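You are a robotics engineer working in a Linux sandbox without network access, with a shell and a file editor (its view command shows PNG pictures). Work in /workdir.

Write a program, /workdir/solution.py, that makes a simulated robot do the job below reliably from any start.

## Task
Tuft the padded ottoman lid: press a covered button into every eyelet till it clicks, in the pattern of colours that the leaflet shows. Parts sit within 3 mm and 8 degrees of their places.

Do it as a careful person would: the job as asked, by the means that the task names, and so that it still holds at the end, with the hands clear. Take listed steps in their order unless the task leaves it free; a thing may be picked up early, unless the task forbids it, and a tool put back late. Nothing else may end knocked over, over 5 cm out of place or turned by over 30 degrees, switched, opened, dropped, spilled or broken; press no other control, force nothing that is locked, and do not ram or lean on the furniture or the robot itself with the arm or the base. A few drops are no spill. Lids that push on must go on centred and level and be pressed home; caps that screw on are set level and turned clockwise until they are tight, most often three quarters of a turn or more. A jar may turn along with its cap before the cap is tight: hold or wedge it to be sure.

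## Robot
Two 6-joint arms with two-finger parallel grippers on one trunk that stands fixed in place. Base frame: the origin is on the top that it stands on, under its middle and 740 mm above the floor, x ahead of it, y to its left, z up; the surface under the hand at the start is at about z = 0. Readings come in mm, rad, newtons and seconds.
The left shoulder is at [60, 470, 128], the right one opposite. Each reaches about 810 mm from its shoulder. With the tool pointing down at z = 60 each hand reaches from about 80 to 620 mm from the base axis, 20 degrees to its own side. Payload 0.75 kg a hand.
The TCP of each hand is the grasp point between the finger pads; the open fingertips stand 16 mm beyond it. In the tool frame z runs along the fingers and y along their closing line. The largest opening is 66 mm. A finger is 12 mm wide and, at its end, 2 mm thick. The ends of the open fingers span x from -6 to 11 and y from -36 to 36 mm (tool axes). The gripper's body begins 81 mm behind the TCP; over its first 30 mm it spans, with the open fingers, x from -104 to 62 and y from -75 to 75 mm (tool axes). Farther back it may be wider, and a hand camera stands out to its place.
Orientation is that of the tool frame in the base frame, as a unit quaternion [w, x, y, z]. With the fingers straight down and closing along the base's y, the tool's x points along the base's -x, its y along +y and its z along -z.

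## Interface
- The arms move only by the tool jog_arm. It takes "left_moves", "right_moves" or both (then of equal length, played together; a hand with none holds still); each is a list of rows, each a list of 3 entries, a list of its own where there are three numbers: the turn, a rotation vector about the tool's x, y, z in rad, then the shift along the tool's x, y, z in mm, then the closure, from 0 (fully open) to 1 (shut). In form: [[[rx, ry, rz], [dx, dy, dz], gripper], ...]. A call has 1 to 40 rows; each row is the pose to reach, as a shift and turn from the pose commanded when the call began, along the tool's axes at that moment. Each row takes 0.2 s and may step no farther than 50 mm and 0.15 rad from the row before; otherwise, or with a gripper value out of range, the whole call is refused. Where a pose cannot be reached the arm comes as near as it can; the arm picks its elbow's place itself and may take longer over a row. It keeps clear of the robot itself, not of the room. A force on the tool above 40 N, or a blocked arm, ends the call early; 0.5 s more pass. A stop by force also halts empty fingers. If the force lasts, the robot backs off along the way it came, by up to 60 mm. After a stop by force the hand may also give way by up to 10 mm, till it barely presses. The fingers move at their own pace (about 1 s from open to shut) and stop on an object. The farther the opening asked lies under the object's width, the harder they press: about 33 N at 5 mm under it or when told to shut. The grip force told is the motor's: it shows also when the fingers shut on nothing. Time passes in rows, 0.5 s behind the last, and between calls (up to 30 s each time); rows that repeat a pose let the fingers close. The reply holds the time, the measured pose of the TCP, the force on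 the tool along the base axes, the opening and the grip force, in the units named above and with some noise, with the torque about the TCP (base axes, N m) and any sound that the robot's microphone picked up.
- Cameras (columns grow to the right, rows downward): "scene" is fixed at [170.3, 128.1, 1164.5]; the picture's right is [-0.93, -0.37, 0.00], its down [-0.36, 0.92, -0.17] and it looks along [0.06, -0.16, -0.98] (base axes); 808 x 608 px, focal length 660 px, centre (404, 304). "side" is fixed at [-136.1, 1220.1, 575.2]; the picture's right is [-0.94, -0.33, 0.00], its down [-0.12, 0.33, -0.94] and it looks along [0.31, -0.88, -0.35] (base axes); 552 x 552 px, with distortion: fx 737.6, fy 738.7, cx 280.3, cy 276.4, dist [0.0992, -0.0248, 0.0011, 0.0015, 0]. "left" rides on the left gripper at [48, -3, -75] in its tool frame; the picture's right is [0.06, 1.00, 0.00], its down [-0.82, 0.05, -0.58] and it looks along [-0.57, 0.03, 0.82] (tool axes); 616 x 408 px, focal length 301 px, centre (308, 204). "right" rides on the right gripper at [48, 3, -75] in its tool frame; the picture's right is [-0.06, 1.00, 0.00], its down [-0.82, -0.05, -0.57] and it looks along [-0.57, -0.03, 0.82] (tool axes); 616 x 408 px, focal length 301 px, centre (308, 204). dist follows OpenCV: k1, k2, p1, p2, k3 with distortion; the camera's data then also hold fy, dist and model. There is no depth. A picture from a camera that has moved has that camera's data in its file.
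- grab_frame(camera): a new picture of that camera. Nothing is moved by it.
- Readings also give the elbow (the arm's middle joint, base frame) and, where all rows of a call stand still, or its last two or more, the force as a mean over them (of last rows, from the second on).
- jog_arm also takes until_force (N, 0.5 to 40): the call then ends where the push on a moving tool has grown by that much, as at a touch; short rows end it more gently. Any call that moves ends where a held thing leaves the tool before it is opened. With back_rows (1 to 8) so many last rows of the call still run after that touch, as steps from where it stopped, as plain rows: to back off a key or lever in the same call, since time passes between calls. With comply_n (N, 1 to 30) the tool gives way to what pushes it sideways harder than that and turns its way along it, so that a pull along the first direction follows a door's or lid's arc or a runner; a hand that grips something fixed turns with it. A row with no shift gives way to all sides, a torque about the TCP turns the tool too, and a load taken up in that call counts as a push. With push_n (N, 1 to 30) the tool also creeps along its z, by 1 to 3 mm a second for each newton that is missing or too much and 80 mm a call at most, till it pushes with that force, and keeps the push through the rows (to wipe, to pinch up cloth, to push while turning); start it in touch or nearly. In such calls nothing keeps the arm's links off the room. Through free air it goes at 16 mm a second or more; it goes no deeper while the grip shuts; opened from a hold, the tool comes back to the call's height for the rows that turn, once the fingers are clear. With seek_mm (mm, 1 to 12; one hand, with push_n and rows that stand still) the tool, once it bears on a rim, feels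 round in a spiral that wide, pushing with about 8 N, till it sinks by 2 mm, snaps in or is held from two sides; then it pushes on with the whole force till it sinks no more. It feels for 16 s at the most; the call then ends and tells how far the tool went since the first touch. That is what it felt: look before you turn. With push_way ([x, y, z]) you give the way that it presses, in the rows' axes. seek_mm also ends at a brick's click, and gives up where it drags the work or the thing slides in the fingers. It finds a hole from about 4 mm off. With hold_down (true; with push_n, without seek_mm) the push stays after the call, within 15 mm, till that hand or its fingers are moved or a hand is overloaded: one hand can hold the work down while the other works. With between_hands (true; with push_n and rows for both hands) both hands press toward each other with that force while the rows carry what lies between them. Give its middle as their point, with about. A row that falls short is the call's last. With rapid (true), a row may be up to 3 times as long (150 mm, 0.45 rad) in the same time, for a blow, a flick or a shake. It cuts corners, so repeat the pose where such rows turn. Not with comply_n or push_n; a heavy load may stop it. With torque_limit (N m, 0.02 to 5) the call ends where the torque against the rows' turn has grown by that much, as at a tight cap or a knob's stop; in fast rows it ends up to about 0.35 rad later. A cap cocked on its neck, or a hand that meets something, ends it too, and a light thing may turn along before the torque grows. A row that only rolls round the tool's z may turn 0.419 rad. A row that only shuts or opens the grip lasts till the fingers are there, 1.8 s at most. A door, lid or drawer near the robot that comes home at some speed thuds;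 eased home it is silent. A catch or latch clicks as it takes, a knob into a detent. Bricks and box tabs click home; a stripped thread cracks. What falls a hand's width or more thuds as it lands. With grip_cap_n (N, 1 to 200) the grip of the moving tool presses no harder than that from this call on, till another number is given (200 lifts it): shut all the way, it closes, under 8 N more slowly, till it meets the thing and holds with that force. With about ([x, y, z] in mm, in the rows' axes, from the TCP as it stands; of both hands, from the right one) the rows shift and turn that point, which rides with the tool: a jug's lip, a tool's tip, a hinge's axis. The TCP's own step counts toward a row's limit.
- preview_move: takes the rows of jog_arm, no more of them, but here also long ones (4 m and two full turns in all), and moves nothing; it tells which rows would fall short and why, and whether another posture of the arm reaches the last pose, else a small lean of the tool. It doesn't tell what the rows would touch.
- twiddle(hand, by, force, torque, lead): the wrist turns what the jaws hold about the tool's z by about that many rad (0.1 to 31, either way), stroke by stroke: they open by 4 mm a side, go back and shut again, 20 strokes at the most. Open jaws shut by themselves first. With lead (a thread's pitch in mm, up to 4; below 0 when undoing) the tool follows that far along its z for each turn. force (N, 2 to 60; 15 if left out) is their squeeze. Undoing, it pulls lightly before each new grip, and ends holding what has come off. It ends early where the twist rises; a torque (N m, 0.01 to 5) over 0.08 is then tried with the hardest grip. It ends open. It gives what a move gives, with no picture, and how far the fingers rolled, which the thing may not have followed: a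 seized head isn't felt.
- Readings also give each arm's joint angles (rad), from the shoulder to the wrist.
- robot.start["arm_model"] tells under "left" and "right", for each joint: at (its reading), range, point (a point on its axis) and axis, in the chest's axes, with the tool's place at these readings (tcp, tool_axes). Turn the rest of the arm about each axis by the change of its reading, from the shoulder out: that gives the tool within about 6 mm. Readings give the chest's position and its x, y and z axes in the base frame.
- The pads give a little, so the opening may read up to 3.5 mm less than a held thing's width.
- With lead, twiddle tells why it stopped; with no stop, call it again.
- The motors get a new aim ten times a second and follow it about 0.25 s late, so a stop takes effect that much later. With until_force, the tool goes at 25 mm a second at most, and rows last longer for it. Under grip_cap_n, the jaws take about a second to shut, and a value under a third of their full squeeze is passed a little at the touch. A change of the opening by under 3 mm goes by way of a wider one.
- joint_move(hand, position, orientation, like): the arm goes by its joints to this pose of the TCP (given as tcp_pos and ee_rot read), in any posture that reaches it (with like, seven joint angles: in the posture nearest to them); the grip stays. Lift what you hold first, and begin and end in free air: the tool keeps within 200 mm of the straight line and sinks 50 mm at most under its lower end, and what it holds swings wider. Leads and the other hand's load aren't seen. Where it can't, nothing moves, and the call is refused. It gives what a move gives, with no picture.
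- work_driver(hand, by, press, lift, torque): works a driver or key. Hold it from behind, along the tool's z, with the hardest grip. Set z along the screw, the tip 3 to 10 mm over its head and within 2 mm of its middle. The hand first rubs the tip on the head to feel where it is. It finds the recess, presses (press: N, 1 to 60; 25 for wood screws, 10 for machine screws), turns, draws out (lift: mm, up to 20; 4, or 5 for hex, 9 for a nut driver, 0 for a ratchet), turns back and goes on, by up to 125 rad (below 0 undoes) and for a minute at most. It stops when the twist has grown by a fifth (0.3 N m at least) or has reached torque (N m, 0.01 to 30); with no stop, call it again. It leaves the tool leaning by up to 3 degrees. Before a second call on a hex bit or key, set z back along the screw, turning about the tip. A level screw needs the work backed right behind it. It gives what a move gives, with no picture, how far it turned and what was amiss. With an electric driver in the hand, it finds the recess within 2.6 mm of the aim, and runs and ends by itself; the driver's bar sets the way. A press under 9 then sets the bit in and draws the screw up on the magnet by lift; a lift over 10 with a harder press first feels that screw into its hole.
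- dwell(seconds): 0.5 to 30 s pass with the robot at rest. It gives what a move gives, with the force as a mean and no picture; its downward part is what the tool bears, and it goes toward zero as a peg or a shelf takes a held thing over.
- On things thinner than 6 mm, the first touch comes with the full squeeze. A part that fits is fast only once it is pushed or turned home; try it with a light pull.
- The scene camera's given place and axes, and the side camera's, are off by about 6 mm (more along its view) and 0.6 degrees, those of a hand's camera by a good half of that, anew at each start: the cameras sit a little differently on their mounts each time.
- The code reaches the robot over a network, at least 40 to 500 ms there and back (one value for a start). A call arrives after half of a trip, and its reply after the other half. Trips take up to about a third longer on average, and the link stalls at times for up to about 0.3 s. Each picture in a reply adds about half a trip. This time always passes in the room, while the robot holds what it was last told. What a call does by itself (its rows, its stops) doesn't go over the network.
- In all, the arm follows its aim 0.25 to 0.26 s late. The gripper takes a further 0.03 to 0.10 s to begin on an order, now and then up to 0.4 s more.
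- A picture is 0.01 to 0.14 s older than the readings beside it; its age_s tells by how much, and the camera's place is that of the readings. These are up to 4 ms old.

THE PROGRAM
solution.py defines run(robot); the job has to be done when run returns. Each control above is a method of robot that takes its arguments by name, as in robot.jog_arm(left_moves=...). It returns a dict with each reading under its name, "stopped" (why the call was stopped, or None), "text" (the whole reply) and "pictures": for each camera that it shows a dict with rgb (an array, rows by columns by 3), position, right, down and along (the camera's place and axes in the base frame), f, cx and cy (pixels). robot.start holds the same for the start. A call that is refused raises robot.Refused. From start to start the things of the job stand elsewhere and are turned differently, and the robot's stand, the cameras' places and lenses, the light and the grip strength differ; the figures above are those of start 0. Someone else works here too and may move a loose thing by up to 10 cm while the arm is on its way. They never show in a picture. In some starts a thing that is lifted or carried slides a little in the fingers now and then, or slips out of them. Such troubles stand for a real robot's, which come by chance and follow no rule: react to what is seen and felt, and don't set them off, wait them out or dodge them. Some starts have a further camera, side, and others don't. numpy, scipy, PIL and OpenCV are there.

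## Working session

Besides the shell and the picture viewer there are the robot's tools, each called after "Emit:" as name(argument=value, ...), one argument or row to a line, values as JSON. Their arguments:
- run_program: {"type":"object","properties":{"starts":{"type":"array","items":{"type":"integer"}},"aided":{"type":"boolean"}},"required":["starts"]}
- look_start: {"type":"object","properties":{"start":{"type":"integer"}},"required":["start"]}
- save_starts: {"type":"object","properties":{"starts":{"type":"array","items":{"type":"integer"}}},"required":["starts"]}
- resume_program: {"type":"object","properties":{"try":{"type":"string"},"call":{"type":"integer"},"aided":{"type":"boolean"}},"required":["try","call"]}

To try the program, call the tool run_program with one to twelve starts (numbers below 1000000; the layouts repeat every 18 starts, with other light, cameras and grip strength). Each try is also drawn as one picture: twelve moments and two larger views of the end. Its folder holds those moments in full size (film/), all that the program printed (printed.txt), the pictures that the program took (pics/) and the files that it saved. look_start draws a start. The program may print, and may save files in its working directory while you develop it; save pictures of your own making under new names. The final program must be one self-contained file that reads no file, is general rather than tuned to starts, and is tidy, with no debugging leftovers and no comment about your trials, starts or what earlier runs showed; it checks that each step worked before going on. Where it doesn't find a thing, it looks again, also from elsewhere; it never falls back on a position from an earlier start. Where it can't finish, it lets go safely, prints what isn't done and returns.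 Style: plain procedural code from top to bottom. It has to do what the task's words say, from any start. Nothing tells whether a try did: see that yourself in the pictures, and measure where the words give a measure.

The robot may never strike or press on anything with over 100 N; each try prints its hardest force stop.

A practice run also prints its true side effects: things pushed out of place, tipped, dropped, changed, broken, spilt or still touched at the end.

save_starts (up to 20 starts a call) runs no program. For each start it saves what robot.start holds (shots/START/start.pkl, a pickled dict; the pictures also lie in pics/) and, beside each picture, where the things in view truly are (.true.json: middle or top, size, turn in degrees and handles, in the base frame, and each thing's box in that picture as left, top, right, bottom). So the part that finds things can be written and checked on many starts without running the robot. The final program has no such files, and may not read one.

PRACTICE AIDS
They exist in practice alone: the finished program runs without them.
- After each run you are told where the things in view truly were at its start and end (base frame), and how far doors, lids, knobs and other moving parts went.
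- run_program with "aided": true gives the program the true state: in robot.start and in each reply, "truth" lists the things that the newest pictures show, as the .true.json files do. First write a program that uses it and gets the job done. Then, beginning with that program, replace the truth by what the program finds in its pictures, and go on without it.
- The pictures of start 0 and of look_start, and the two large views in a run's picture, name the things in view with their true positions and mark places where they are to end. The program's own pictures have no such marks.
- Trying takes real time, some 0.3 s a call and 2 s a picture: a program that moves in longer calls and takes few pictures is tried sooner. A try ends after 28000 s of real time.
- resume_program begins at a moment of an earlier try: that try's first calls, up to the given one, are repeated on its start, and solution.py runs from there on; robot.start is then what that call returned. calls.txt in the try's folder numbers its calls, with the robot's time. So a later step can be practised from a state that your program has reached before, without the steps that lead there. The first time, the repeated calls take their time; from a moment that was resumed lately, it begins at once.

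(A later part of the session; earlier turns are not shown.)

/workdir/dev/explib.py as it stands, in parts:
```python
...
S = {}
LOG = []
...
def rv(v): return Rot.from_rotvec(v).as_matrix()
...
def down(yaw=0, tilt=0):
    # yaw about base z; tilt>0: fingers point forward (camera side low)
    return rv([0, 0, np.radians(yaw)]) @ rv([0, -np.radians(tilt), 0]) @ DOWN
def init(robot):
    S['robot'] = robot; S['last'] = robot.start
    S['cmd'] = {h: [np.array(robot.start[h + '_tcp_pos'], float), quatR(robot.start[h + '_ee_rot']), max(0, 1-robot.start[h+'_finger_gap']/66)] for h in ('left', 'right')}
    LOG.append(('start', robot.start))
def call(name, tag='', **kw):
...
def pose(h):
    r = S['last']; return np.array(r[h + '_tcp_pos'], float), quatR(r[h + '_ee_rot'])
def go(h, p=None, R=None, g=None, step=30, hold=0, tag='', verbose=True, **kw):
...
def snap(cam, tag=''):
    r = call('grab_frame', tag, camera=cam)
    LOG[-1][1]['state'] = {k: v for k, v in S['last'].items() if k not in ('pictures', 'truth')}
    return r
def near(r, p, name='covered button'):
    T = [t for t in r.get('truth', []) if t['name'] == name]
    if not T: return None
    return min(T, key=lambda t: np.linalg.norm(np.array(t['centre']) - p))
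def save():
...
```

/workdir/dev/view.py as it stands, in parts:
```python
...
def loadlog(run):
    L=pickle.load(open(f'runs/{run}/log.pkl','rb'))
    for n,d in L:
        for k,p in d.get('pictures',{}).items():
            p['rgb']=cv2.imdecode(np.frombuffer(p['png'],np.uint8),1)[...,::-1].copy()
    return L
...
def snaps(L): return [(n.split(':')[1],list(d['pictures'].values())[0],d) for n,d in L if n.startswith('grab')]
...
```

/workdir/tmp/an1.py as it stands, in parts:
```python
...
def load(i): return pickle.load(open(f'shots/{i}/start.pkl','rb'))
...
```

View /workdir/tmp/m0.png

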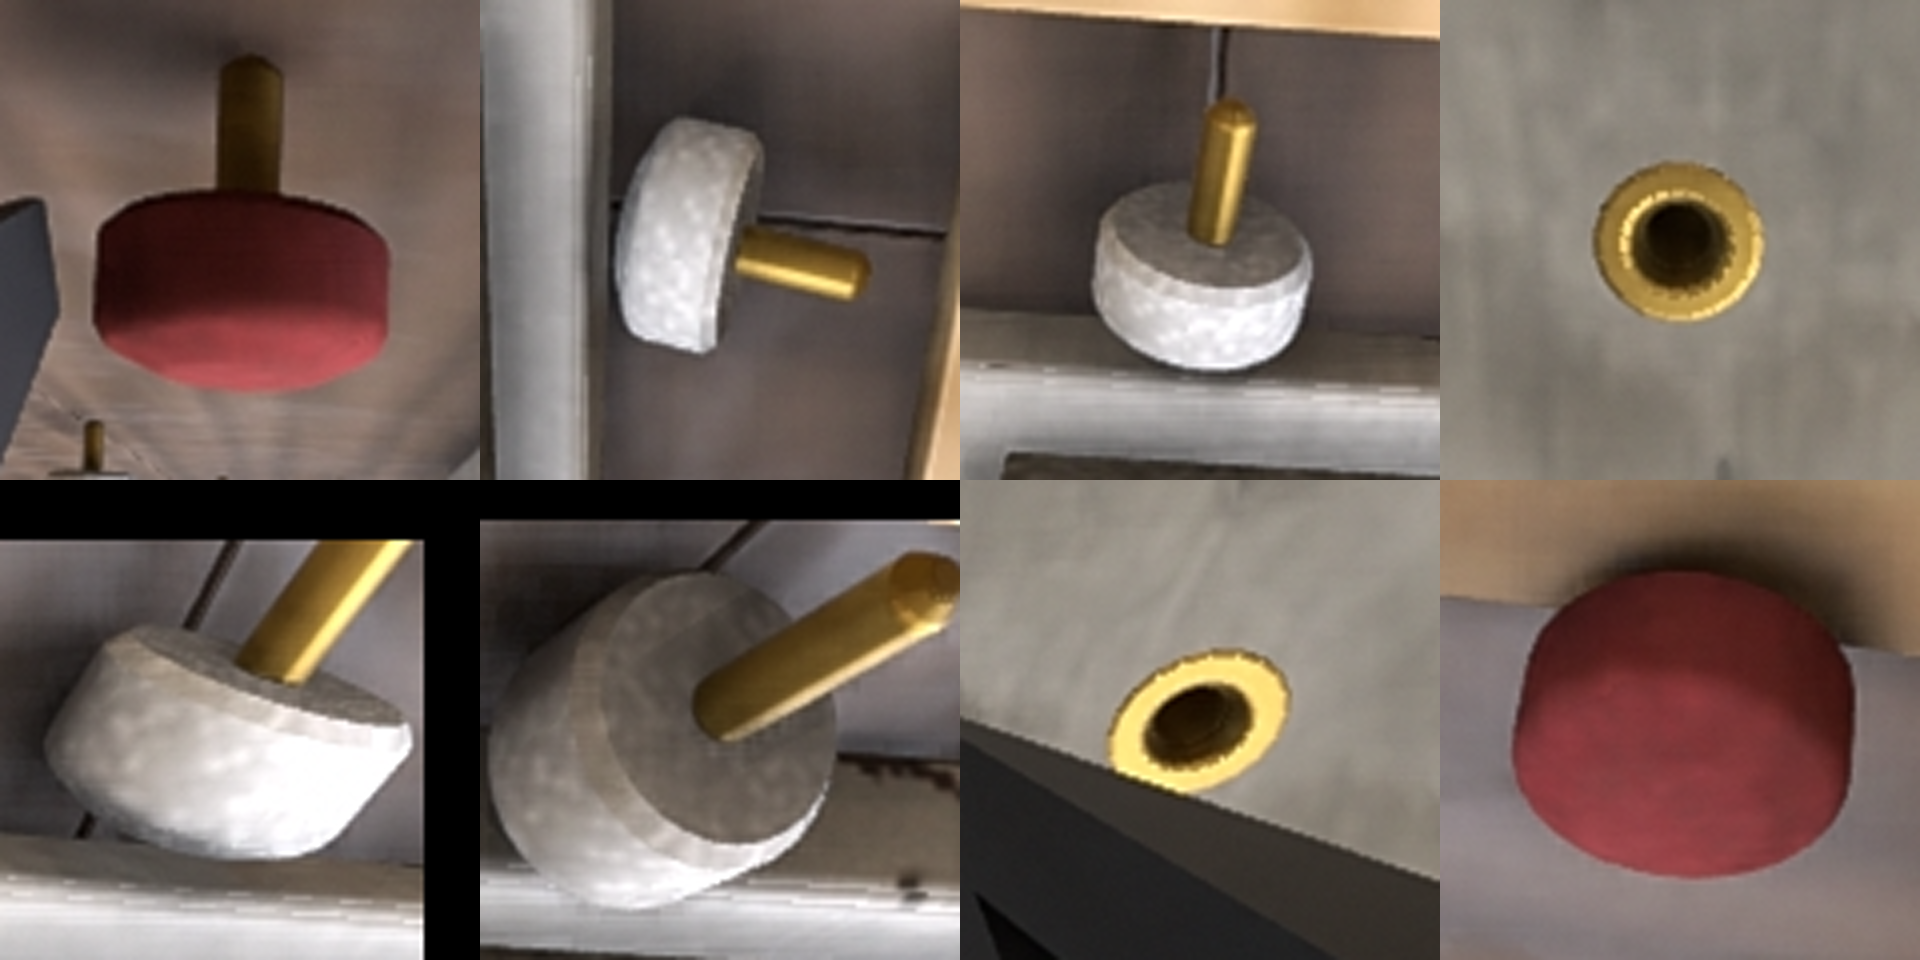

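```bash
cd /workdir; cat > dev/pnp.py <<'E'
import sys; sys.path.insert(0,'dev')
from view import *
from scipy.spatial.transform import Rotation as Rot
from scipy.optimize import least_squares
np.set_printoptions(precision=2, suppress=True, linewidth=160)
EY=np.array([[x,y,0] for x,ys in ((-60,(-120,-40,40,120)),(0,(-160,-80,0,80,160)),(60,(-120,-40,40,120))) for y in ys],float)
def camR(p):
    R=np.array([p['right'],p['down'],p['along']]).T; u,_,v=np.linalg.svd(R); return u@v
def proj(p,R,o,P):
    q=(P-o)@R; return q[:,:2]/q[:,2:]*p['f']+[p['cx'],p['cy']]
def rings(im):
    f=cv2.GaussianBlur(im.astype(np.float32),(0,0),0.7)
    g=((f[...,0]+f[...,1])/2-f[...,2])/(f.max(2)+15)
    m=(g>0.3).astype(np.uint8)
    out=[]
    for c in cv2.findContours(m,cv2.RETR_EXTERNAL,cv2.CHAIN_APPROX_NONE)[0]:
        if len(c)<20: continue
        e=cv2.fitEllipse(c); A=np.pi*e[1][0]*e[1][1]/4
        if abs(cv2.contourArea(c)/A-1)>0.04 or e[1][1]>70: continue
        x,y,w,h=cv2.boundingRect(c)
        if x==0 or y==0 or x+w==im.shape[1] or y+h==im.shape[0]: continue
        out.append((e[0][0],e[0][1],e[1][0],e[1][1]))
    return np.array(out).reshape(-1,4)
def solve(p,lidc,lidyaw,z=50):
    R=camR(p); o=np.array(p['position']); P=EY@Rot.from_euler('z',lidyaw+90,degrees=True).as_matrix().T+[lidc[0],lidc[1],z]
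    D=rings(p['rgb']); uv=proj(p,R,o,P)
    if len(D)<3: return None
    best=None
    for i in range(13):
        for d in D:
            s=d[:2]-uv[i]
            if np.linalg.norm(s)>45: continue
            dd=np.linalg.norm(uv[:,None]+s-D[None,:,:2],axis=2)
            sc=np.minimum(dd.min(0),20).sum()
            if best is None or sc<best[0]: best=(sc,dd)
    if best is None: return None
    dd=best[1]; j=np.nonzero(dd.min(0)<20)[0]; i=dd.argmin(0)[j]
    if len(j)<4: return None
    def res(x): return (proj(p,Rot.from_rotvec(x[:3]).as_matrix()@R,o+x[3:],P[i])-D[j,:2]).ravel()
    r=least_squares(res,np.zeros(6),loss='soft_l1',f_scale=0.5)
    R2=Rot.from_rotvec(r.x[:3]).as_matrix()@R; o2=o+r.x[3:]
    dia=D[j,3]*((P[i]-o2)@R2)[:,2]/p['f']
    return R2,o2,len(j),np.sqrt(np.mean(r.fun**2)),r.x,P[i],D[j],dia
def quatR(q): return Rot.from_quat([q[1], q[2], q[3], q[0]]).as_matrix()
if __name__=='__main__':
    L=loadlog(sys.argv[1])
    lid=[t for t in L[0][1]['truth'] if 'lid' in t['name']][0]
    for t,p,d in snaps(L):
        h=list(d['pictures'])[0]
        if h not in('left','right'): continue
        r=solve(p,lid['centre'],lid['yaw'])
        if r is None: continue
        st=d['state']; Rt=quatR(st[h+'_ee_rot']); pt=np.array(st[h+'_tcp_pos'])
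        c=Rt.T@(np.array(p['position'])-pt)
        dR=Rot.from_rotvec(r[4][:3]).as_matrix()
        tcp=r[1]-dR@Rt@c
        print(t,r[2],'rms %.2f'%r[3],'rot base',np.degrees(r[4][:3]),'tool',np.degrees(Rt.T@r[4][:3]),'dtcp',tcp-pt,'tool',Rt.T@(tcp-pt),'c',c,'dia %.1f'%np.median(r[7]), np.array(st[h+'_joint angles']))
E
python3 dev/pnp.py 003_start0
```

```text
a 6 rms 0.07 rot base [-2.78  1.69 -0.16] tool [2.78 1.7  0.13] dtcp [-3.24 -4.53  8.13] tool [ 3.19 -4.59 -8.12] c [ 47.5   -2.11 -75.97] dia 17.6 [0.94 0.45 0.   1.11 0.   1.57 0.94]
b 5 rms 0.10 rot base [-2.86  1.75  0.33] tool [ 2.86  1.75 -0.36] dtcp [-2.88 -3.93  8.26] tool [ 2.83 -3.98 -8.25] c [ 47.65  -2.15 -75.68] dia 16.8 [0.94 0.46 0.   1.25 0.   1.41 0.94]
a2 5 rms 0.05 rot base [-2.89  1.89 -0.07] tool [2.88 1.9  0.13] dtcp [-2.98 -4.03  8.46] tool [ 3.07 -3.89 -8.49] c [ 47.57  -2.39 -76.08] dia 16.7 [0.94 0.46 0.   1.14 0.   1.56 0.94]
c 7 rms 0.04 rot base [-2.9   1.93 -0.01] tool [ 3.35 -0.96  0.07] dtcp [-4.66 -3.9   8.13] tool [ 0.19 -6.08 -8.13] c [ 48.34  -2.47 -76.05] dia 16.6 [0.94 0.46 0.   1.13 0.   1.57 0.07]
d 10 rms 0.08 rot base [-2.85  2.06  0.03] tool [ 1.56 -3.15  0.02] dtcp [-5.65 -2.16  8.05] tool [-3.   -5.3  -8.02] c [ 48.67  -2.69 -75.77] dia 15.5 [ 0.94  0.46  0.    1.13  0.    1.57 -0.8 ]
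e 7 rms 0.06 rot base [-2.64  2.17 -0.97] tool [ 1.69 -2.98  0.95] dtcp [-4.41 -0.67  7.61] tool [-1.45 -4.19 -7.63] c [ 48.36  -2.42 -75.8 ] dia 16.0 [ 1.03  0.84  0.    0.43  0.    1.87 -0.72]
f 9 rms 0.05 rot base [-2.45  2.28 -0.41] tool [ 3.32 -0.43  0.47] dtcp [-4.92 -3.06  7.56] tool [ 0.96 -5.68 -7.58] c [ 48.38  -2.25 -76.31] dia 16.1 [ 1.12  0.65  0.    0.83 -0.    1.69  0.24]
g 8 rms 0.06 rot base [-3.11  1.67  0.42] tool [ 3.28 -1.32 -0.37] dtcp [-4.94 -4.35  8.43] tool [-0.04 -6.6  -8.42] c [ 48.03  -2.48 -76.01] dia 16.2 [ 0.82  0.24  0.    1.46  0.    1.45 -0.05]
h 8 rms 0.09 rot base [-3.22  0.57  1.3 ] tool [-0.   -3.23 -1.39] dtcp [-1.57 -2.69 12.65] tool [ -7.71  -1.73 -10.36] c [ 47.91  -2.76 -76.11] dia 15.4 [ 0.67  0.06  0.    1.77  0.39  1.07 -1.04]
i 9 rms 0.06 rot base [-3.06  2.42 -0.73] tool [ 3.05 -1.54  2.03] dtcp [-4.01 -1.65  6.68] tool [ 2.87 -4.41 -5.98] c [ 48.88  -2.07 -76.06] dia 15.8 [ 0.95  0.82  0.    0.52 -0.04  2.18 -0.15]
j 6 rms 0.16 rot base [-2.86  1.64  0.07] tool [ 1.74  2.8  -0.14] dtcp [-1.92 -3.43  8.49] tool [ 3.44 -2.4  -8.37] c [ 47.55  -2.58 -75.77] dia 18.7 [0.93 0.41 0.   1.21 0.02 1.49 1.42]
k 6 rms 0.04 rot base [-2.7   1.64  1.04] tool [ 2.9  -1.11 -1.19] dtcp [-3.64 -3.05  8.57] tool [-0.6  -4.92 -8.45] c [ 48.34  -2.26 -75.84] dia 16.4 [0.93 0.46 0.   1.41 0.02 1.22 0.02]
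k2 4 rms 0.07 rot base [-2.68  1.35  1.01] tool [ 2.66 -1.29 -1.13] dtcp [-3.94 -3.3   8.38] tool [-0.63 -5.31 -8.24] c [ 48.38  -2.25 -75.55] dia 16.4 [0.93 0.46 0.   1.41 0.02 1.22 0.02]
k3 4 rms 0.02 rot base [-2.79  1.8   0.95] tool [ 3.09 -1.09 -1.09] dtcp [-3.58 -3.16  8.57] tool [-0.71 -4.95 -8.44] c [ 48.39  -2.45 -75.71] dia 18.0 [0.93 0.46 0.   1.41 0.02 1.22 0.02]
```

```bash
cd /workdir; cat >> dev/explib.py <<'E'
IDX = [0, 1, 3, 4, 5, 6]
def arm(h):
    m = S['robot'].start['arm_model'][h] if 'robot' in S else S['model'][h]
    off = np.array([0, 0, 128.0])
    u, _, v = np.linalg.svd(np.array(m['tool_axes']).T)
    return dict(at=np.array(m['at'])[IDX], pt=np.array(m['point'])[IDX] + off, ax=np.array([np.array(a) / np.linalg.norm(a) for a in np.array(m['axis'])[IDX]]), tcp=np.array(m['tcp']) + off, R=u @ v, rng=np.array(m['range'])[IDX])
def fk(A, q, jac=False):
    R = np.eye(3); t = np.zeros(3); ax = []; pt = []
    for k in range(6):
        ax.append(R @ A['ax'][k]); pt.append(R @ A['pt'][k] + t)
        Rk = rv(A['ax'][k] * (q[k] - A['at'][k]))
        t = t + R @ (A['pt'][k] - Rk @ A['pt'][k]); R = R @ Rk
    p = R @ A['tcp'] + t
    if jac:
        ax = np.array(ax); return p, R @ A['R'], np.vstack([np.cross(ax, p - np.array(pt)).T, ax.T])
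    return p, R @ A['R']
def ik(A, p, R, q):
    q = np.array(q, float)
    for _ in range(40):
        p0, R0, J = fk(A, q, True)
        e = np.r_[p - p0, 200 * Rot.from_matrix(R @ R0.T).as_rotvec()]
        if np.linalg.norm(e) < 0.005: break
        J[3:] *= 200
        d = np.linalg.solve(J.T @ J + 4 * np.eye(6), J.T @ e)
        q += d / max(1, np.abs(d).max() / 0.3)
    return q
def joints(h): return np.array(S['last'][h + '_joint angles'])[IDX]
def jrows(h, qs, g=None, tag='', **kw):
    A = arm(h); p0, R0, g0 = S['cmd'][h]; g = g0 if g is None else g
    rows = []
    for q in qs:
        p, R = fk(A, q)
        rows.append([list(map(float, Rot.from_matrix(R0.T @ R).as_rotvec())), list(map(float, R0.T @ (p - p0))), float(g)])
    S['cmd'][h] = [p, R, g]
    return call('jog_arm', tag, **{h + '_moves': rows}, **kw)
def Rquat(R):
    x, y, z, w = Rot.from_matrix(R).as_quat(); return [float(w), float(x), float(y), float(z)]
def jmove(h, p, R, **kw):
    S['cmd'][h][0] = np.array(p, float); S['cmd'][h][1] = R
    return call('joint_move', hand=h, position=[float(x) for x in p], orientation=Rquat(R), **kw)
E
cat > dev/e1.py <<'E'
def run(robot):
    init(robot)
    try:
        r = call('preview_move', left_moves=[[[0,0,0],[0,0,50],0],[[0,0,0],[-500,0,50],0]]); print(r['text'], r.keys())
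        for h, P, R in (('left', [345, 80, 140], down(-50, 15)), ('left', [200, 330, 120], down(-50, 0)), ('right', [380, -60, 140], down(50, 15))):
            A = arm(h)
            t=time.time()
            r = jmove(h, P, R); print('jm', time.time()-t, r['time_s'], pose(h)[0] - P, [l for l in r['text'].split('\n') if not l.startswith(('left_', 'right_', 'time_s', 'chest'))])
            q0 = ik(A, np.array(P, float), R, joints(h))
            def rep(tag, qc):
                qm = ik(A, *pose(h), joints(h))
                r = S['last']; J = fk(A, qm, True)[2]
                tau = J[:3].T @ np.array(r[h + '_wrist_force']) / 1000 + J[3:].T @ np.array(r[h + '_moment'])
                print(tag, 't', r['time_s'], 'q-q0', (1000 * (joints(h) - q0)).round(1), 'ik', (1000 * (qm - q0)).round(1), 'q-qc', (1000 * (joints(h) - qc)).round(1), 'tau', tau, 'dt %.1f' % LOG[-1][1]['dt'])
            rep('jm', q0)
            for d in [40, 40, 44, 48, 40, 30, 20, 10, 0, -10, -40, -40, -40, -20, 0, 10, 20]:
                qc = q0 + d / 1000
                jrows(h, [(qc + q0 + getattr(run, 'prev', 0) / 1000) / 2, qc]); run.prev = d
                rep('%4d' % d, qc)
            call('dwell', seconds=5); rep('dwell', qc)
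            call('dwell', seconds=10); rep('dwell', qc)
            run.prev = 0
            if h == 'left' and P[0] == 200: pass
    finally:
        save()
E
cat dev/explib.py dev/e1.py > solution.py
```

```text
(no output)
```

Emit:
run_program(
  starts=[1],
)

```text
start 1: the program ran to its end; ended at 114 s after 61 calls; force stops 0; side effects: none; picture: runs/004_start1/film.png
truly, at the start (base frame, mm): padded ottoman lid middle [332.0, -62.0, 25.0], turned -90.0 degrees; covered button middle [134.0, 299.0, 15.0], turned 30.0 degrees; covered button middle [47.0, -149.0, 15.0], turned -9.0 degrees; covered button middle [378.0, 189.0, 15.0], turned -92.0 degrees; covered button middle [210.0, 347.0, 15.0], turned 71.0 degrees; covered button middle [134.0, -299.0, 15.0], turned -104.0 degrees; covered button middle [519.0, 280.0, 15.0], turned 10.0 degrees; covered button middle [358.0, 380.0, 15.0], turned -19.0 degrees; covered button middle [154.0, -383.0, 15.0], turned 76.0 degrees; covered button middle [200.0, -463.0, 15.0], turned -73.0 degrees; covered button middle [280.0, 379.0, 15.0], turned 157.0 degrees; covered button middle [214.0, -344.0, 15.0], turned -103.0 degrees; covered button middle [355.0, -466.0, 15.0], turned -18.0 degrees; covered button middle [165.0, 223.0, 15.0], turned -3.0 degrees; button block middle [345.0, -355.0, 11.0], turned -90.0 degrees; leaflet middle [581.0, 20.0, 133.0], turned -88.0 degrees
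truly, at the end (base frame, mm): padded ottoman lid middle [332.0, -62.0, 25.0], turned -90.0 degrees; covered button middle [134.0, 299.0, 15.0], turned 30.0 degrees; covered button middle [47.0, -149.0, 15.0], turned -9.0 degrees; covered button middle [378.0, 189.0, 15.0], turned -92.0 degrees; covered button middle [210.0, 347.0, 15.0], turned 71.0 degrees; covered button middle [134.0, -299.0, 15.0], turned -104.0 degrees; covered button middle [519.0, 280.0, 15.0], turned 10.0 degrees; covered button middle [358.0, 380.0, 15.0], turned -19.0 degrees; covered button middle [154.0, -383.0, 15.0], turned 76.0 degrees; covered button middle [200.0, -463.0, 15.0], turned -73.0 degrees; covered button middle [280.0, 379.0, 15.0], turned 157.0 degrees; covered button middle [214.0, -344.0, 15.0], turned -103.0 degrees; covered button middle [355.0, -466.0, 15.0], turned -18.0 degrees; covered button middle [165.0, 223.0, 15.0], turned -3.0 degrees; thumb nut middle [255.0, 430.0, 8.0], turned 90.0 degrees; thumb nut middle [330.0, 430.0, 8.0], turned 90.0 degrees
3.5 13.8  4.1  4.1  0.2] tau [0.19 0.74 1.76 0.1  0.98 0.03] dt 1.7
  30 t 84.8 q-q0 [31.9 51.5 43.8 30.1 33.1 33.2] ik [31.6 51.9 43.5 32.  33.5 34.4] q-qc [ 1.9 21.5 13.8  0.1  3.1  3.2] tau [0.22 1.04 1.   0.14 0.39 0.04] dt 1.7
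  20 t 85.9 q-q0 [24.9 51.5 36.8 20.1 23.1 30.2] ik [24.4 52.9 35.1 21.  24.5 28. ] q-qc [ 4.9 31.5 16.8  0.1  3.1 10.2] tau [ 0.01  1.76  0.8   0.06 -0.05  0.03] dt 1.1
  10 t 87.2 q-q0 [12.9 44.5 18.8 11.1 14.1 16.2] ik [13.7 44.6 19.  10.3 14.3 17.2] q-qc [ 2.9 34.5  8.8  1.1  4.1  6.2] tau [-0.12  1.16 -0.81  0.05 -1.02  0.03] dt 1.1
   0 t 88.3 q-q0 [ 0.9 33.5 15.8  1.1 -1.9  5.2] ik [ 1.1 33.1 16.2  1.9  0.1  3.7] q-qc [ 0.9 33.5 15.8  1.1 -1.9  5.2] tau [ 0.04  1.29  0.2   0.03 -0.37  0.01] dt 1.9
 -10 t 89.5 q-q0 [-10.1  26.5  -0.2  -5.9  -4.9  -4.8] ik [-8.8 25.1  1.5 -6.4 -6.2 -5.4] q-qc [-0.1 36.5  9.8  4.1  5.1  5.2] tau [ 0.44  1.75  0.78  0.26 -0.08  0.04] dt 1.2
 -40 t 90.7 q-q0 [-41.1 -11.5 -21.2 -33.9 -34.9 -41.8] ik [-40.   -9.9 -23.2 -34.8 -32.7 -41. ] q-qc [-1.1 28.5 18.8  6.1  5.1 -1.8] tau [-0.07  0.99 -0.17  0.01 -0.41  0.01] dt 1.1
 -40 t 91.8 q-q0 [-41.1 -13.5 -22.2 -39.9 -37.9 -41.8] ik [-40.4 -14.6 -18.7 -39.3 -41.8 -40.7] q-qc [-1.1 26.5 17.8  0.1  2.1 -1.8] tau [ 0.    0.46 -0.93  0.04 -0.82  0.03] dt 1.2
 -40 t 92.9 q-q0 [-41.1 -13.5 -22.2 -39.9 -37.9 -41.8] ik [-40.4 -14.8 -19.8 -39.3 -40.5 -40.8] q-qc [-1.1 26.5 17.8  0.1  2.1 -1.8] tau [-0.03  0.98 -0.56  0.05 -0.75  0.04] dt 1.3
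 -20 t 94.1 q-q0 [-20.1 -13.5 -10.2 -21.9 -22.9 -24.8] ik [-19.8 -14.  -10.2 -22.7 -22.6 -23.4] q-qc [-0.1  6.5  9.8 -1.9 -2.9 -4.8] tau [ 0.15 -0.85 -1.43 -0.08 -0.75 -0.05] dt 1.8
   0 t 95.4 q-q0 [ 0.9  2.5  4.8 -5.9 -4.9  3.2] ik [ 0.8  3.5  4.  -8.1 -3.   3.7] q-qc [ 0.9  2.5  4.8 -5.9 -4.9  3.2] tau [-0.09 -0.65 -0.52 -0.12 -0.22 -0.05] dt 1.4
  10 t 96.6 q-q0 [ 7.9 14.5 10.8  9.1 12.1  7.2] ik [ 8.3 15.2 10.5  8.9 12.7  7.8] q-qc [-2.1  4.5  0.8 -0.9  2.1 -2.8] tau [-0.23 -0.71 -0.16 -0.15  0.09 -0.01] dt 1.1
  20 t 97.7 q-q0 [19.9 21.5 25.8 13.1 18.1 17.2] ik [20.9 21.9 25.8 11.8 17.4 18.6] q-qc [-0.1  1.5  5.8 -6.9 -1.9 -2.8] tau [-0.08 -1.28 -0.71 -0.11  0.03 -0.04] dt 0.9
dwell t 103.5 q-q0 [19.9 23.5 27.8 13.1 18.1 19.2] ik [20.7 23.9 27.6 13.8 17.3 18.6] q-qc [-0.1  3.5  7.8 -6.9 -1.9 -0.8] tau [ 0.35 -1.24 -0.68  0.13 -0.01  0.02] dt 3.8
dwell t 114.2 q-q0 [21.9 25.5 29.8 14.1 18.1 19.2] ik [21.  24.9 32.  13.9 16.5 18.8] q-qc [ 1.9  5.5  9.8 -5.9 -1.9 -0.8] tau [ 0.39 -0.31  0.06  0.08  0.17 -0.03] dt 9.3
```

```bash
cd /workdir; cut -c1-260 runs/004_start1/printed.txt | sed 's/ ik \[[^]]*\]//'
```

```text
left hand would fall short: row 2 (row 2: the arm is stretched; short by 401.0 mm and 0.0 rad; no clear posture reaches the last pose from here) dict_keys(['stopped', 'text', 'left hand would fall short', 'pictures'])
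jm 2.2208125591278076 1.9 [  0.    0.6 -14.5] []
jm t 1.9 q-q0 [ 0.4 30.3 -2.5  0.7  6.9  9.2] q-qc [ 0.4 30.3 -2.5  0.7  6.9  9.2] tau [-0.08 -0.04 -2.65  0.05 -1.78  0.07] dt 2.2
  40 t 3.1 q-q0 [38.4 41.3 43.5 38.7 41.9 33.2] q-qc [-1.6  1.3  3.5 -1.3  1.9 -6.8] tau [ 0.15 -0.75 -0.55 -0.01 -0.18 -0.06] dt 1.5
  40 t 4.2 q-q0 [38.4 42.3 46.5 38.7 41.9 33.2] q-qc [-1.6  2.3  6.5 -1.3  1.9 -6.8] tau [-0.42 -1.18 -1.12 -0.2  -0.3  -0.01] dt 1.3
  44 t 5.4 q-q0 [38.4 48.3 52.5 44.7 39.9 40.2] q-qc [-5.6  4.3  8.5  0.7 -4.1 -3.8] tau [-0.33 -0.8  -0.16 -0.26  0.08 -0.06] dt 1.6
  48 t 6.5 q-q0 [47.4 51.3 52.5 44.7 39.9 49.2] q-qc [-0.6  3.3  4.5 -3.3 -8.1  1.2] tau [-0.45 -0.86 -0.66 -0.07 -0.22  0.04] dt 2.3
  40 t 7.7 q-q0 [42.4 51.3 52.5 40.7 44.9 45.2] q-qc [ 2.4 11.3 12.5  0.7  4.9  5.2] tau [-0.23  0.41  0.55 -0.02  0.29  0.03] dt 1.4
  30 t 8.8 q-q0 [31.4 51.3 46.5 33.7 36.9 30.2] q-qc [ 1.4 21.3 16.5  3.7  6.9  0.2] tau [-0.27  1.55  1.4  -0.08  0.44  0.01] dt 1.4
  20 t 9.9 q-q0 [24.4 51.3 32.5 23.7 29.9 23.2] q-qc [ 4.4 31.3 12.5  3.7  9.9  3.2] tau [-0.17  1.38  0.8   0.02  0.12  0.05] dt 1.5
  10 t 11.1 q-q0 [14.4 41.3 22.5  7.7 15.9 16.2] q-qc [ 4.4 31.3 12.5 -2.3  5.9  6.2] tau [ 0.04  1.49  0.47  0.02 -0.15  0.01] dt 1.4
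   0 t 12.4 q-q0 [ 5.4 30.3 11.5 -2.3  1.9  7.2] q-qc [ 5.4 30.3 11.5 -2.3  1.9  7.2] tau [-0.14  1.13  0.07 -0.04 -0.35  0.03] dt 2.4
 -10 t 13.6 q-q0 [-8.6 18.3  6.5 -4.3 -5.1 -9.8] q-qc [ 1.4 28.3 16.5  5.7  4.9  0.2] tau [0.31 1.99 1.23 0.18 0.19 0.02] dt 1.3
 -40 t 14.7 q-q0 [-36.6  -7.7 -26.5 -41.3 -30.1 -32.8] q-qc [ 3.4 32.3 13.5 -1.3  9.9  7.2] tau [-0.12  1.58  0.91  0.09  0.14  0.05] dt 1.4
 -40 t 15.9 q-q0 [-38.6  -7.7 -28.5 -41.3 -30.1 -32.8] q-qc [ 1.4 32.3 11.5 -1.3  9.9  7.2] tau [-0.24  1.5   0.71  0.06  0.04  0.07] dt 1.3
 -40 t 17.0 q-q0 [-38.6  -9.7 -28.5 -41.3 -30.1 -32.8] q-qc [ 1.4 30.3 11.5 -1.3  9.9  7.2] tau [ 0.26  0.81  0.2   0.18 -0.09  0.06] dt 1.3
 -20 t 18.2 q-q0 [-22.6  -9.7 -19.5 -27.3 -21.1 -20.8] q-qc [-2.6 10.3  0.5 -7.3 -1.1 -0.8] tau [ 0.08 -0.45 -0.53 -0.08 -0.32 -0.05] dt 2.0
   0 t 19.3 q-q0 [-1.6  4.3  3.5 -2.3 -2.1 -2.8] q-qc [-1.6  4.3  3.5 -2.3 -2.1 -2.8] tau [-0.19 -1.05 -0.9  -0.16 -0.25 -0.01] dt 1.3
  10 t 20.5 q-q0 [ 7.4 16.3 13.5  9.7  8.9  4.2] q-qc [-2.6  6.3  3.5 -0.3 -1.1 -5.8] tau [ 0.02 -0.7  -0.38 -0.1  -0.11 -0.06] dt 1.4
  20 t 21.6 q-q0 [19.4 25.3 18.5 12.7 18.9 19.2] q-qc [-0.6  5.3 -1.5 -7.3 -1.1 -0.8] tau [ 0.28 -0.95 -1.03 -0.05 -0.47 -0.09] dt 1.4
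dwell t 27.4 q-q0 [21.4 27.3 22.5 14.7 18.9 19.2] q-qc [ 1.4  7.3  2.5 -5.3 -1.1 -0.8] tau [-0.03 -1.07 -0.68 -0.1  -0.13 -0.05] dt 5.3
dwell t 38.1 q-q0 [21.4 28.3 25.5 14.7 20.9 19.2] q-qc [ 1.4  8.3  5.5 -5.3  0.9 -0.8] tau [ 0.13 -0.25  0.39 -0.02  0.36 -0.03] dt 10.9
jm 2.732064962387085 40.0 [ 0.3 -1.  -2. ] []
jm t 40.0 q-q0 [ 3.9  9.9  0.4 -2.  -7.6  4.4] q-qc [ 3.9  9.9  0.4 -2.  -7.6  4.4] tau [ 0.3  -0.36 -1.61  0.18 -1.04 -0.05] dt 2.7
  40 t 41.1 q-q0 [43.9 37.9 42.4 35.  34.4 44.4] q-qc [ 3.9 -2.1  2.4 -5.  -5.6  4.4] tau [ 0.05 -0.48 -0.96 -0.04 -0.37 -0.03] dt 1.3
  40 t 42.3 q-q0 [43.9 38.9 42.4 37.  36.4 44.4] q-qc [ 3.9 -1.1  2.4 -3.  -3.6  4.4] tau [-0.07 -0.56 -0.92 -0.2  -0.31 -0.02] dt 1.2
  44 t 43.4 q-q0 [43.9 42.9 45.4 38.  38.4 43.4] q-qc [-0.1 -1.1  1.4 -6.  -5.6 -0.6] tau [-0.04 -0.5  -0.88 -0.1  -0.28 -0.02] dt 1.3
  48 t 44.6 q-q0 [41.9 51.9 47.4 44.  43.4 43.4] q-qc [-6.1  3.9 -0.6 -4.  -4.6 -4.6] tau [ 0.04 -0.5  -0.95  0.   -0.34 -0.01] dt 2.4
  40 t 45.7 q-q0 [40.9 49.9 49.4 42.  41.4 43.4] q-qc [0.9 9.9 9.4 2.  1.4 3.4] tau [0.04 0.41 0.51 0.11 0.18 0.02] dt 1.6
  30 t 46.9 q-q0 [34.9 40.9 43.4 31.  31.4 37.4] q-qc [ 4.9 10.9 13.4  1.   1.4  7.4] tau [ 0.04  0.61  0.62  0.1  -0.06  0.01] dt 1.5
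  20 t 48.0 q-q0 [22.9 33.9 35.4 23.  20.4 22.4] q-qc [ 2.9 13.9 15.4  3.   0.4  2.4] tau [-0.14  0.71  0.81 -0.06 -0.01  0.02] dt 1.5
  10 t 49.1 q-q0 [15.9 23.9 24.4  9.  12.4 22.4] q-qc [ 5.9 13.9 14.4 -1.   2.4 12.4] tau [0.09 0.74 0.88 0.22 0.09 0.07] dt 1.6
   0 t 50.3 q-q0 [ 6.9 10.9 14.4 -0.   5.4  4.4] q-qc [ 6.9 10.9 14.4 -0.   5.4  4.4] tau [0.01 0.52 1.04 0.13 0.4  0.05] dt 2.1
 -10 t 51.4 q-q0 [-3.1  2.9  3.4 -9.  -7.6 -4.6] q-qc [ 6.9 12.9 13.4  1.   2.4  5.4] tau [ 0.02  0.7   1.1   0.09  0.18 -0.01] dt 1.4
 -40 t 52.5 q-q0 [-43.1 -29.1 -22.6 -37.  -36.6 -42.6] q-qc [-3.1 10.9 17.4  3.   3.4 -2.6] tau [0.06 0.44 0.26 0.13 0.03 0.04] dt 1.4
 -40 t 53.7 q-q0 [-45.1 -32.1 -24.6 -37.  -38.6 -45.6] q-qc [-5.1  7.9 15.4  3.   1.4 -5.6] tau [0.11 0.77 1.1  0.1  0.27 0.01] dt 1.3
 -40 t 54.8 q-q0 [-47.1 -32.1 -24.6 -37.  -38.6 -45.6] q-qc [-7.1  7.9 15.4  3.   1.4 -5.6] tau [ 0.12  0.73  0.47  0.12 -0.13  0.  ] dt 1.3
 -20 t 56.0 q-q0 [-24.1 -23.1 -17.6 -21.  -22.6 -28.6] q-qc [-4.1 -3.1  2.4 -1.  -2.6 -8.6] tau [-0.05 -0.39 -0.78 -0.18 -0.32 -0.04] dt 2.2
   0 t 57.2 q-q0 [-1.1 -2.1  0.4 -3.  -1.6 -2.6] q-qc [-1.1 -2.1  0.4 -3.  -1.6 -2.6] tau [-0.04 -0.5  -0.86 -0.1  -0.33  0.  ] dt 1.4
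  10 t 58.3 q-q0 [ 3.9  7.9 12.4  9.   3.4  6.4] q-qc [-6.1 -2.1  2.4 -1.  -6.6 -3.6] tau [ 0.1  -0.6  -1.02 -0.04 -0.34 -0.05] dt 1.7
  20 t 59.5 q-q0 [15.9 17.9 19.4 17.  17.4 11.4] q-qc [-4.1 -2.1 -0.6 -3.  -2.6 -8.6] tau [ 0.12 -0.51 -1.18  0.09 -0.47 -0.01] dt 1.2
dwell t 65.2 q-q0 [15.9 17.9 23.4 19.  17.4 13.4] q-qc [-4.1 -2.1  3.4 -1.  -2.6 -6.6] tau [-0.02 -0.17 -0.36 -0.09 -0.14 -0.02] dt 5.3
dwell t 75.9 q-q0 [17.9 19.9 26.4 19.  17.4 13.4] q-qc [-2.1 -0.1  6.4 -1.  -2.6 -6.6] tau [-0.03 -0.06 -0.03 -0.16 -0.02 -0.05] dt 10.6
jm 2.8168044090270996 77.9 [-4.1 -2.2 -8.8] []
jm t 77.9 q-q0 [ 2.9  7.5 11.8  1.1  9.1  0.2] q-qc [ 2.9  7.5 11.8  1.1  9.1  0.2] tau [-0.19  0.2   2.08  0.04  1.61  0.05] dt 2.8
  40 t 79.0 q-q0 [36.9 44.5 45.8 37.1 33.1 37.2] q-qc [-3.1  4.5  5.8 -2.9 -6.9 -2.8] tau [-0.44 -1.27 -0.74 -0.23 -0.11 -0.03] dt 0.9
  40 t 80.2 q-q0 [36.9 44.5 46.8 37.1 35.1 38.2] q-qc [-3.1  4.5  6.8 -2.9 -4.9 -1.8] tau [-0.29 -0.99 -0.74 -0.16 -0.19 -0.04] dt 1.2
  44 t 81.3 q-q0 [42.9 49.5 50.8 41.1 47.1 44.2] q-qc [-1.1  5.5  6.8 -2.9  3.1  0.2] tau [-0.03 -0.38  0.3  -0.07  0.4  -0.03] dt 1.4
  48 t 82.5 q-q0 [43.9 51.5 53.8 46.1 44.1 44.2] q-qc [-4.1  3.5  5.8 -1.9 -3.9 -3.8] tau [ 0.45 -1.03 -0.81  0.1  -0.18 -0.06] dt 2.5
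  40 t 83.6 q-q0 [40.9 53.5 53.8 44.1 44.1 40.2] q-qc [ 0.9 13.5 13.8  4.1  4.1  0.2] tau [0.19 0.74 1.76 0.1  0.98 0.03] dt 1.7
  30 t 84.8 q-q0 [31.9 51.5 43.8 30.1 33.1 33.2] q-qc [ 1.9 21.5 13.8  0.1  3.1  3.2] tau [0.22 1.04 1.   0.14 0.39 0.04] dt 1.7
  20 t 85.9 q-q0 [24.9 51.5 36.8 20.1 23.1 30.2] q-qc [ 4.9 31.5 16.8  0.1  3.1 10.2] tau [ 0.01  1.76  0.8   0.06 -0.05  0.03] dt 1.1
  10 t 87.2 q-q0 [12.9 44.5 18.8 11.1 14.1 16.2] q-qc [ 2.9 34.5  8.8  1.1  4.1  6.2] tau [-0.12  1.16 -0.81  0.05 -1.02  0.03] dt 1.1
   0 t 88.3 q-q0 [ 0.9 33.5 15.8  1.1 -1.9  5.2] q-qc [ 0.9 33.5 15.8  1.1 -1.9  5.2] tau [ 0.04  1.29  0.2   0.03 -0.37  0.01] dt 1.9
 -10 t 89.5 q-q0 [-10.1  26.5  -0.2  -5.9  -4.9  -4.8] q-qc [-0.1 36.5  9.8  4.1  5.1  5.2] tau [ 0.44  1.75  0.78  0.26 -0.08  0.04] dt 1.2
 -40 t 90.7 q-q0 [-41.1 -11.5 -21.2 -33.9 -34.9 -41.8] q-qc [-1.1 28.5 18.8  6.1  5.1 -1.8] tau [-0.07  0.99 -0.17  0.01 -0.41  0.01] dt 1.1
 -40 t 91.8 q-q0 [-41.1 -13.5 -22.2 -39.9 -37.9 -41.8] q-qc [-1.1 26.5 17.8  0.1  2.1 -1.8] tau [ 0.    0.46 -0.93  0.04 -0.82  0.03] dt 1.2
 -40 t 92.9 q-q0 [-41.1 -13.5 -22.2 -39.9 -37.9 -41.8] q-qc [-1.1 26.5 17.8  0.1  2.1 -1.8] tau [-0.03  0.98 -0.56  0.05 -0.75  0.04] dt 1.3
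 -20 t 94.1 q-q0 [-20.1 -13.5 -10.2 -21.9 -22.9 -24.8] q-qc [-0.1  6.5  9.8 -1.9 -2.9 -4.8] tau [ 0.15 -0.85 -1.43 -0.08 -0.75 -0.05] dt 1.8
   0 t 95.4 q-q0 [ 0.9  2.5  4.8 -5.9 -4.9  3.2] q-qc [ 0.9  2.5  4.8 -5.9 -4.9  3.2] tau [-0.09 -0.65 -0.52 -0.12 -0.22 -0.05] dt 1.4
  10 t 96.6 q-q0 [ 7.9 14.5 10.8  9.1 12.1  7.2] q-qc [-2.1  4.5  0.8 -0.9  2.1 -2.8] tau [-0.23 -0.71 -0.16 -0.15  0.09 -0.01] dt 1.1
  20 t 97.7 q-q0 [19.9 21.5 25.8 13.1 18.1 17.2] q-qc [-0.1  1.5  5.8 -6.9 -1.9 -2.8] tau [-0.08 -1.28 -0.71 -0.11  0.03 -0.04] dt 0.9
dwell t 103.5 q-q0 [19.9 23.5 27.8 13.1 18.1 19.2] q-qc [-0.1  3.5  7.8 -6.9 -1.9 -0.8] tau [ 0.35 -1.24 -0.68  0.13 -0.01  0.02] dt 3.8
dwell t 114.2 q-q0 [21.9 25.5 29.8 14.1 18.1 19.2] q-qc [ 1.9  5.5  9.8 -5.9 -1.9 -0.8] tau [ 0.39 -0.31  0.06  0.08  0.17 -0.03] dt 9.3
```

```bash
cd /workdir; cat > dev/calib.py <<'E'
import sys; sys.path.insert(0,'dev')
from pnp import *
import explib as X
def data(run):
    L=loadlog(run); X.S['model']=L[0][1]['arm_model']
    lid=[t for t in L[0][1]['truth'] if 'lid' in t['name']][0]
    out=[]
    for t,p,d in snaps(L):
        h=list(d['pictures'])[0]
        if h not in('left','right'): continue
        r=solve(p,lid['centre'],lid['yaw'])
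        if r is None or r[2]<5: continue
        out.append((h,t,p,d,r))
    return L,lid,out
if __name__=='__main__':
  L,lid,out=data(sys.argv[1])
  for hand in ('left','right'):
    O=[o for o in out if o[0]==hand]
    if not O: continue
    A=X.arm(hand); p=L[0][1]['pictures'][hand]; st=L[0][1]
    Rt=quatR(st[hand+'_ee_rot']); c=Rt.T@(p['position']-np.array(st[hand+'_tcp_pos'])); Rc=Rt.T@camR(p)
    print(c,Rc)
    Q=[]
    for h,t,p,d,r in O:
        R=camR(p)@Rc.T; q0=np.array(d['state'][h+'_joint angles'])[X.IDX]
        q=X.ik(A,p['position']-R@c,R,q0); Q.append(q)
    def grav(q):
        pp,R,J=X.fk(A,q,True); w=pp-R[:,2]*130
        # torque levers of a mass near the wrist
        return np.array([(J[2,k]+np.cross(J[3:,k],w-pp)[2]) for k in range(6)])/400
    def res(x):
        e=[]
        for q,(h,t,p,d,r) in zip(Q,O):
            pp,R=X.fk(A,q+x[:6]+x[16:22]*grav(q))
            o=pp+R@(c+x[6:9]); Rm=R@X.rv(x[9:12])@Rc
            P=(r[5]-[lid['centre'][0],lid['centre'][1],50])@X.rv([0,0,x[15]]).T+[lid['centre'][0],lid['centre'][1],50]+x[12:15]
            e.append((proj(p,Rm,o,P)-r[6][:,:2]).ravel())
        return np.r_[np.concatenate(e),x[:6]/0.03,x[6:9]/3,x[9:12]/0.006,x[12:14]/0.5,x[14]/10,x[15]/0.005,x[16:22]/0.02]
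    r=least_squares(res,np.zeros(22),x_scale=np.r_[[.01]*6,[1]*3,[.01]*3,[1]*3,.01,[.01]*6])
    print('rms',np.sqrt(np.mean(r.fun[:-22]**2)),'dq',np.degrees(r.x[:6]),'cam',r.x[6:9],np.degrees(r.x[9:12]),'lid',r.x[12:15],np.degrees(r.x[15]),'flex',np.degrees(r.x[16:22]))
    x=r.x
    for q,(h,t,p,d,rr) in zip(Q,O):
        pp,R=X.fk(A,q+x[:6]+x[16:22]*grav(q)); o=pp+R@(c+x[6:9]); Rm=R@X.rv(x[9:12])@Rc
        lc=np.array([*lid['centre'][:2],50]); Rz=X.rv([0,0,x[15]])
        o2=Rz@(rr[1]-lc)+lc+x[12:15]; R2=Rz@rr[0]
        dR=R2@Rm.T
        print(t,'dtcp',o2+dR@(pp-o)-pp,'drot',np.degrees(Rot.from_matrix(dR).as_rotvec()), 'q',q)
E
python3 dev/calib.py 003_start0
```

```text
[ 47.35  -2.22 -75.95] [[ 0.06 -0.82 -0.57]
 [ 1.    0.05  0.04]
 [-0.   -0.57  0.82]]
rms 0.29988172365923343 dq [-1.08 -0.79  1.18  3.52 -0.79 -1.14] cam [ 0.48 -2.08  0.27] [ 0.08 -0.28  0.07] lid [ 0.44 -0.75 -7.15] 0.013544653602127036 flex [ 0.   -0.39  1.04 -1.07  1.1  -0.  ]
a dtcp [-0.93 -0.17 -0.1 ] drot [-0.01 -0.39 -0.01] q [0.94 0.44 1.12 0.   1.57 0.94]
b dtcp [-0.73  0.27  0.07] drot [-0.13 -0.31 -0.07] q [ 0.94  0.46  1.26 -0.    1.41  0.94]
a2 dtcp [-0.63  0.34  0.39] drot [-0.11 -0.23 -0.05] q [0.94 0.46 1.14 0.   1.56 0.94]
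c dtcp [-0.63 -0.39 -0.04] drot [ 0.07 -0.34  0.01] q [0.94 0.46 1.14 0.   1.56 0.07]
d dtcp [-1.23 -0.51 -0.14] drot [ 0.12 -0.44  0.07] q [ 0.94  0.46  1.14  0.    1.56 -0.8 ]
e dtcp [-1.43  0.29 -0.25] drot [-0.04 -0.47  0.16] q [ 1.02  0.83  0.45  0.    1.86 -0.72]
f dtcp [-1.16 -0.12 -0.4 ] drot [-0.01 -0.46  0.03] q [ 1.12  0.64  0.84 -0.    1.68  0.24]
g dtcp [-0.38 -0.14  0.16] drot [ 0.14 -0.2   0.06] q [ 0.82  0.24  1.47  0.    1.45 -0.05]
h dtcp [-0.74 -0.5   0.01] drot [ 0.14 -0.32  0.14] q [ 0.67  0.05  1.78  0.39  1.08 -1.05]
i dtcp [-1.18  0.18 -0.09] drot [-0.08 -0.35  0.07] q [ 0.95  0.81  0.54 -0.04  2.17 -0.15]
j dtcp [-0.77  0.77 -0.04] drot [-0.19 -0.35 -0.02] q [0.93 0.42 1.21 0.02 1.49 1.42]
k dtcp [-0.4  -0.06  0.01] drot [ 0.16 -0.38  0.11] q [0.93 0.45 1.41 0.02 1.22 0.02]
```

```bash
cd /workdir; cat >> dev/explib.py <<'E'
def grav(A, q):
    pp, R, J = fk(A, q, True); w = pp - R[:, 2] * 130
    return np.array([(J[2, k] + np.cross(J[3:, k], w - pp)[2]) for k in range(6)]) / 400
CAL = {'left': (np.radians([-1.08, -0.79, 1.18, 3.52, -0.79, -1.14]), np.radians([0., -0.39, 1.04, -1.07, 1.1, 0.]))}
def qmeas(h):
    A = arm(h); return joints(h)
def tpose(h):
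    A = arm(h); q = ik(A, *pose(h), joints(h)); dq, fl = CAL[h]
    return fk(A, q + dq + fl * grav(A, q))
def qfor(h, p, R):
    A = arm(h); dq, fl = CAL[h]
    qt = ik(A, np.array(p, float), R, joints(h)); return qt - dq - fl * grav(A, qt)
def extra(r): return [l for l in r['text'].split('\n') if not l.startswith(('left_', 'right_', 'time_s', 'chest', 'left joints', 'right joints'))]
def report(h, tag, p=None):
    r = S['last']; pt, Rt = tpose(h)
    print(f"{tag} t={r['time_s']} tcp={pt} err={'' if p is None else pt - p} F={r[h + '_wrist_force']} gap={r[h + '_finger_gap']} gf={r[h + '_gripper_force']} stop={r['stopped']}", extra(r))
def tgo(h, p, R, g=None, tag='', iters=0, step=25, **kw):
    A = arm(h); p = np.array(p, float)
    qs = qfor(h, p, R)
    qc0 = ik(A, S['cmd'][h][0], S['cmd'][h][1], joints(h)); q = joints(h)
    gr = grav(A, qs)
    s = np.clip((qs - q) / 0.01, -1, 1)
    bias = -np.array([0, 0.0145, 0.012, 0, 0.005, 0]) * gr * np.array([1, -1, -1, 1, -1, 1])
    fr = np.array([0.002, 0.012 * abs(gr[1]), 0.006, 0.003, 0.004, 0.003])
    qc = qs + bias + fr * s
    n = int(max(2, np.linalg.norm(fk(A, qc)[0] - fk(A, qc0)[0]) / step + 1, np.abs(qc - qc0).max() / 0.08 + 1))
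    jrows(h, [qc0 + (qc - qc0) * k / n for k in range(1, n + 1)], g, tag, **kw)
    report(h, tag, p)
    for i in range(iters):
        if np.linalg.norm(tpose(h)[0] - p) < 1: break
        q = ik(A, *pose(h), joints(h)); s2 = np.clip((qs - q) / 0.003, -1, 1)
        qc2 = qs + bias + fr * s2
        jrows(h, [(qc + qc2) / 2, qc2], g, tag); qc = qc2
        report(h, tag + '+', p)
def grip(h, g, n=1, **kw):
    S['cmd'][h][2] = g
    call('jog_arm', 'grip', **{h + '_moves': [[[0, 0, 0], [0, 0, 0], g]] * n}, **kw); report(h, 'grip')
def tb(r, p):
    t = near(r, p); print('    truth', t and (t['centre'], t['tilt'], t['yaw'], t['foot_top_z']))
E
cat > dev/e1.py <<'E'
def run(robot):
    init(robot)
    try:
        h = 'left'
        go('right', [300, -400, 250], down(0))
        R = down(-68, 0)
        jmove(h, [173, 191, 150], R)
        tgo(h, [173, 191, 60], R, g=0.3, tag='hover', iters=2); snap(h, 'hover')
        tgo(h, [173, 191, 34], R, tag='down', iters=2); snap(h, 'down')
        grip(h, 1); tb(snap(h, 'held'), tpose(h)[0])
        tgo(h, [173, 191, 120], R, tag='up'); tb(snap(h, 'up'), tpose(h)[0])
        R = down(-47, 0)
        tgo(h, [345, 160, 120], R, tag='over'); tb(snap(h, 'over'), tpose(h)[0])
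        tgo(h, [345, 160, 83], R, tag='near', iters=3); tb(snap(h, 'near'), tpose(h)[0])
        for z in (76, 72, 68, 64):
            tgo(h, [345, 160, z], R, tag='in%d' % z); tb(snap(h, 'in%d' % z), tpose(h)[0])
        grip(h, 0.4); tb(snap(h, 'open'), tpose(h)[0])
        tgo(h, [345, 160, 110], R, tag='up'); tb(snap(h, 'up2'), tpose(h)[0])
        grip(h, 1)
        tgo(h, [345, 160, 90], R, tag='near', iters=2); tb(snap(h, 'near2'), tpose(h)[0])
        for k in range(9):
            p0 = S['cmd'][h][0] - [0, 0, 8]
            go(h, p0, step=4, verbose=False); report(h, 'push')
            if k % 2: tb(snap(h, 'p%d' % k), tpose(h)[0])
            if S['last']['stopped']: break
        tgo(h, [345, 160, 130], R, tag='up'); tb(snap(h, 'end'), tpose(h)[0])
    finally:
        save()
E
cat dev/explib.py dev/e1.py > solution.py; python3 - <<'E'
import sys; sys.path.insert(0,'/workdir/dev')
import explib as X, pickle, numpy as np
X.S['model']=pickle.load(open('/workdir/shots/0/start.pkl','rb'))['arm_model']
for h in ('left','right'):
    A=X.arm(h); print(X.grav(A,A['at']))
E
```

```text
[-0.   -1.16 -0.74  0.    0.    0.  ]
[ 0.   -0.95 -0.74 -0.    0.    0.  ]
```

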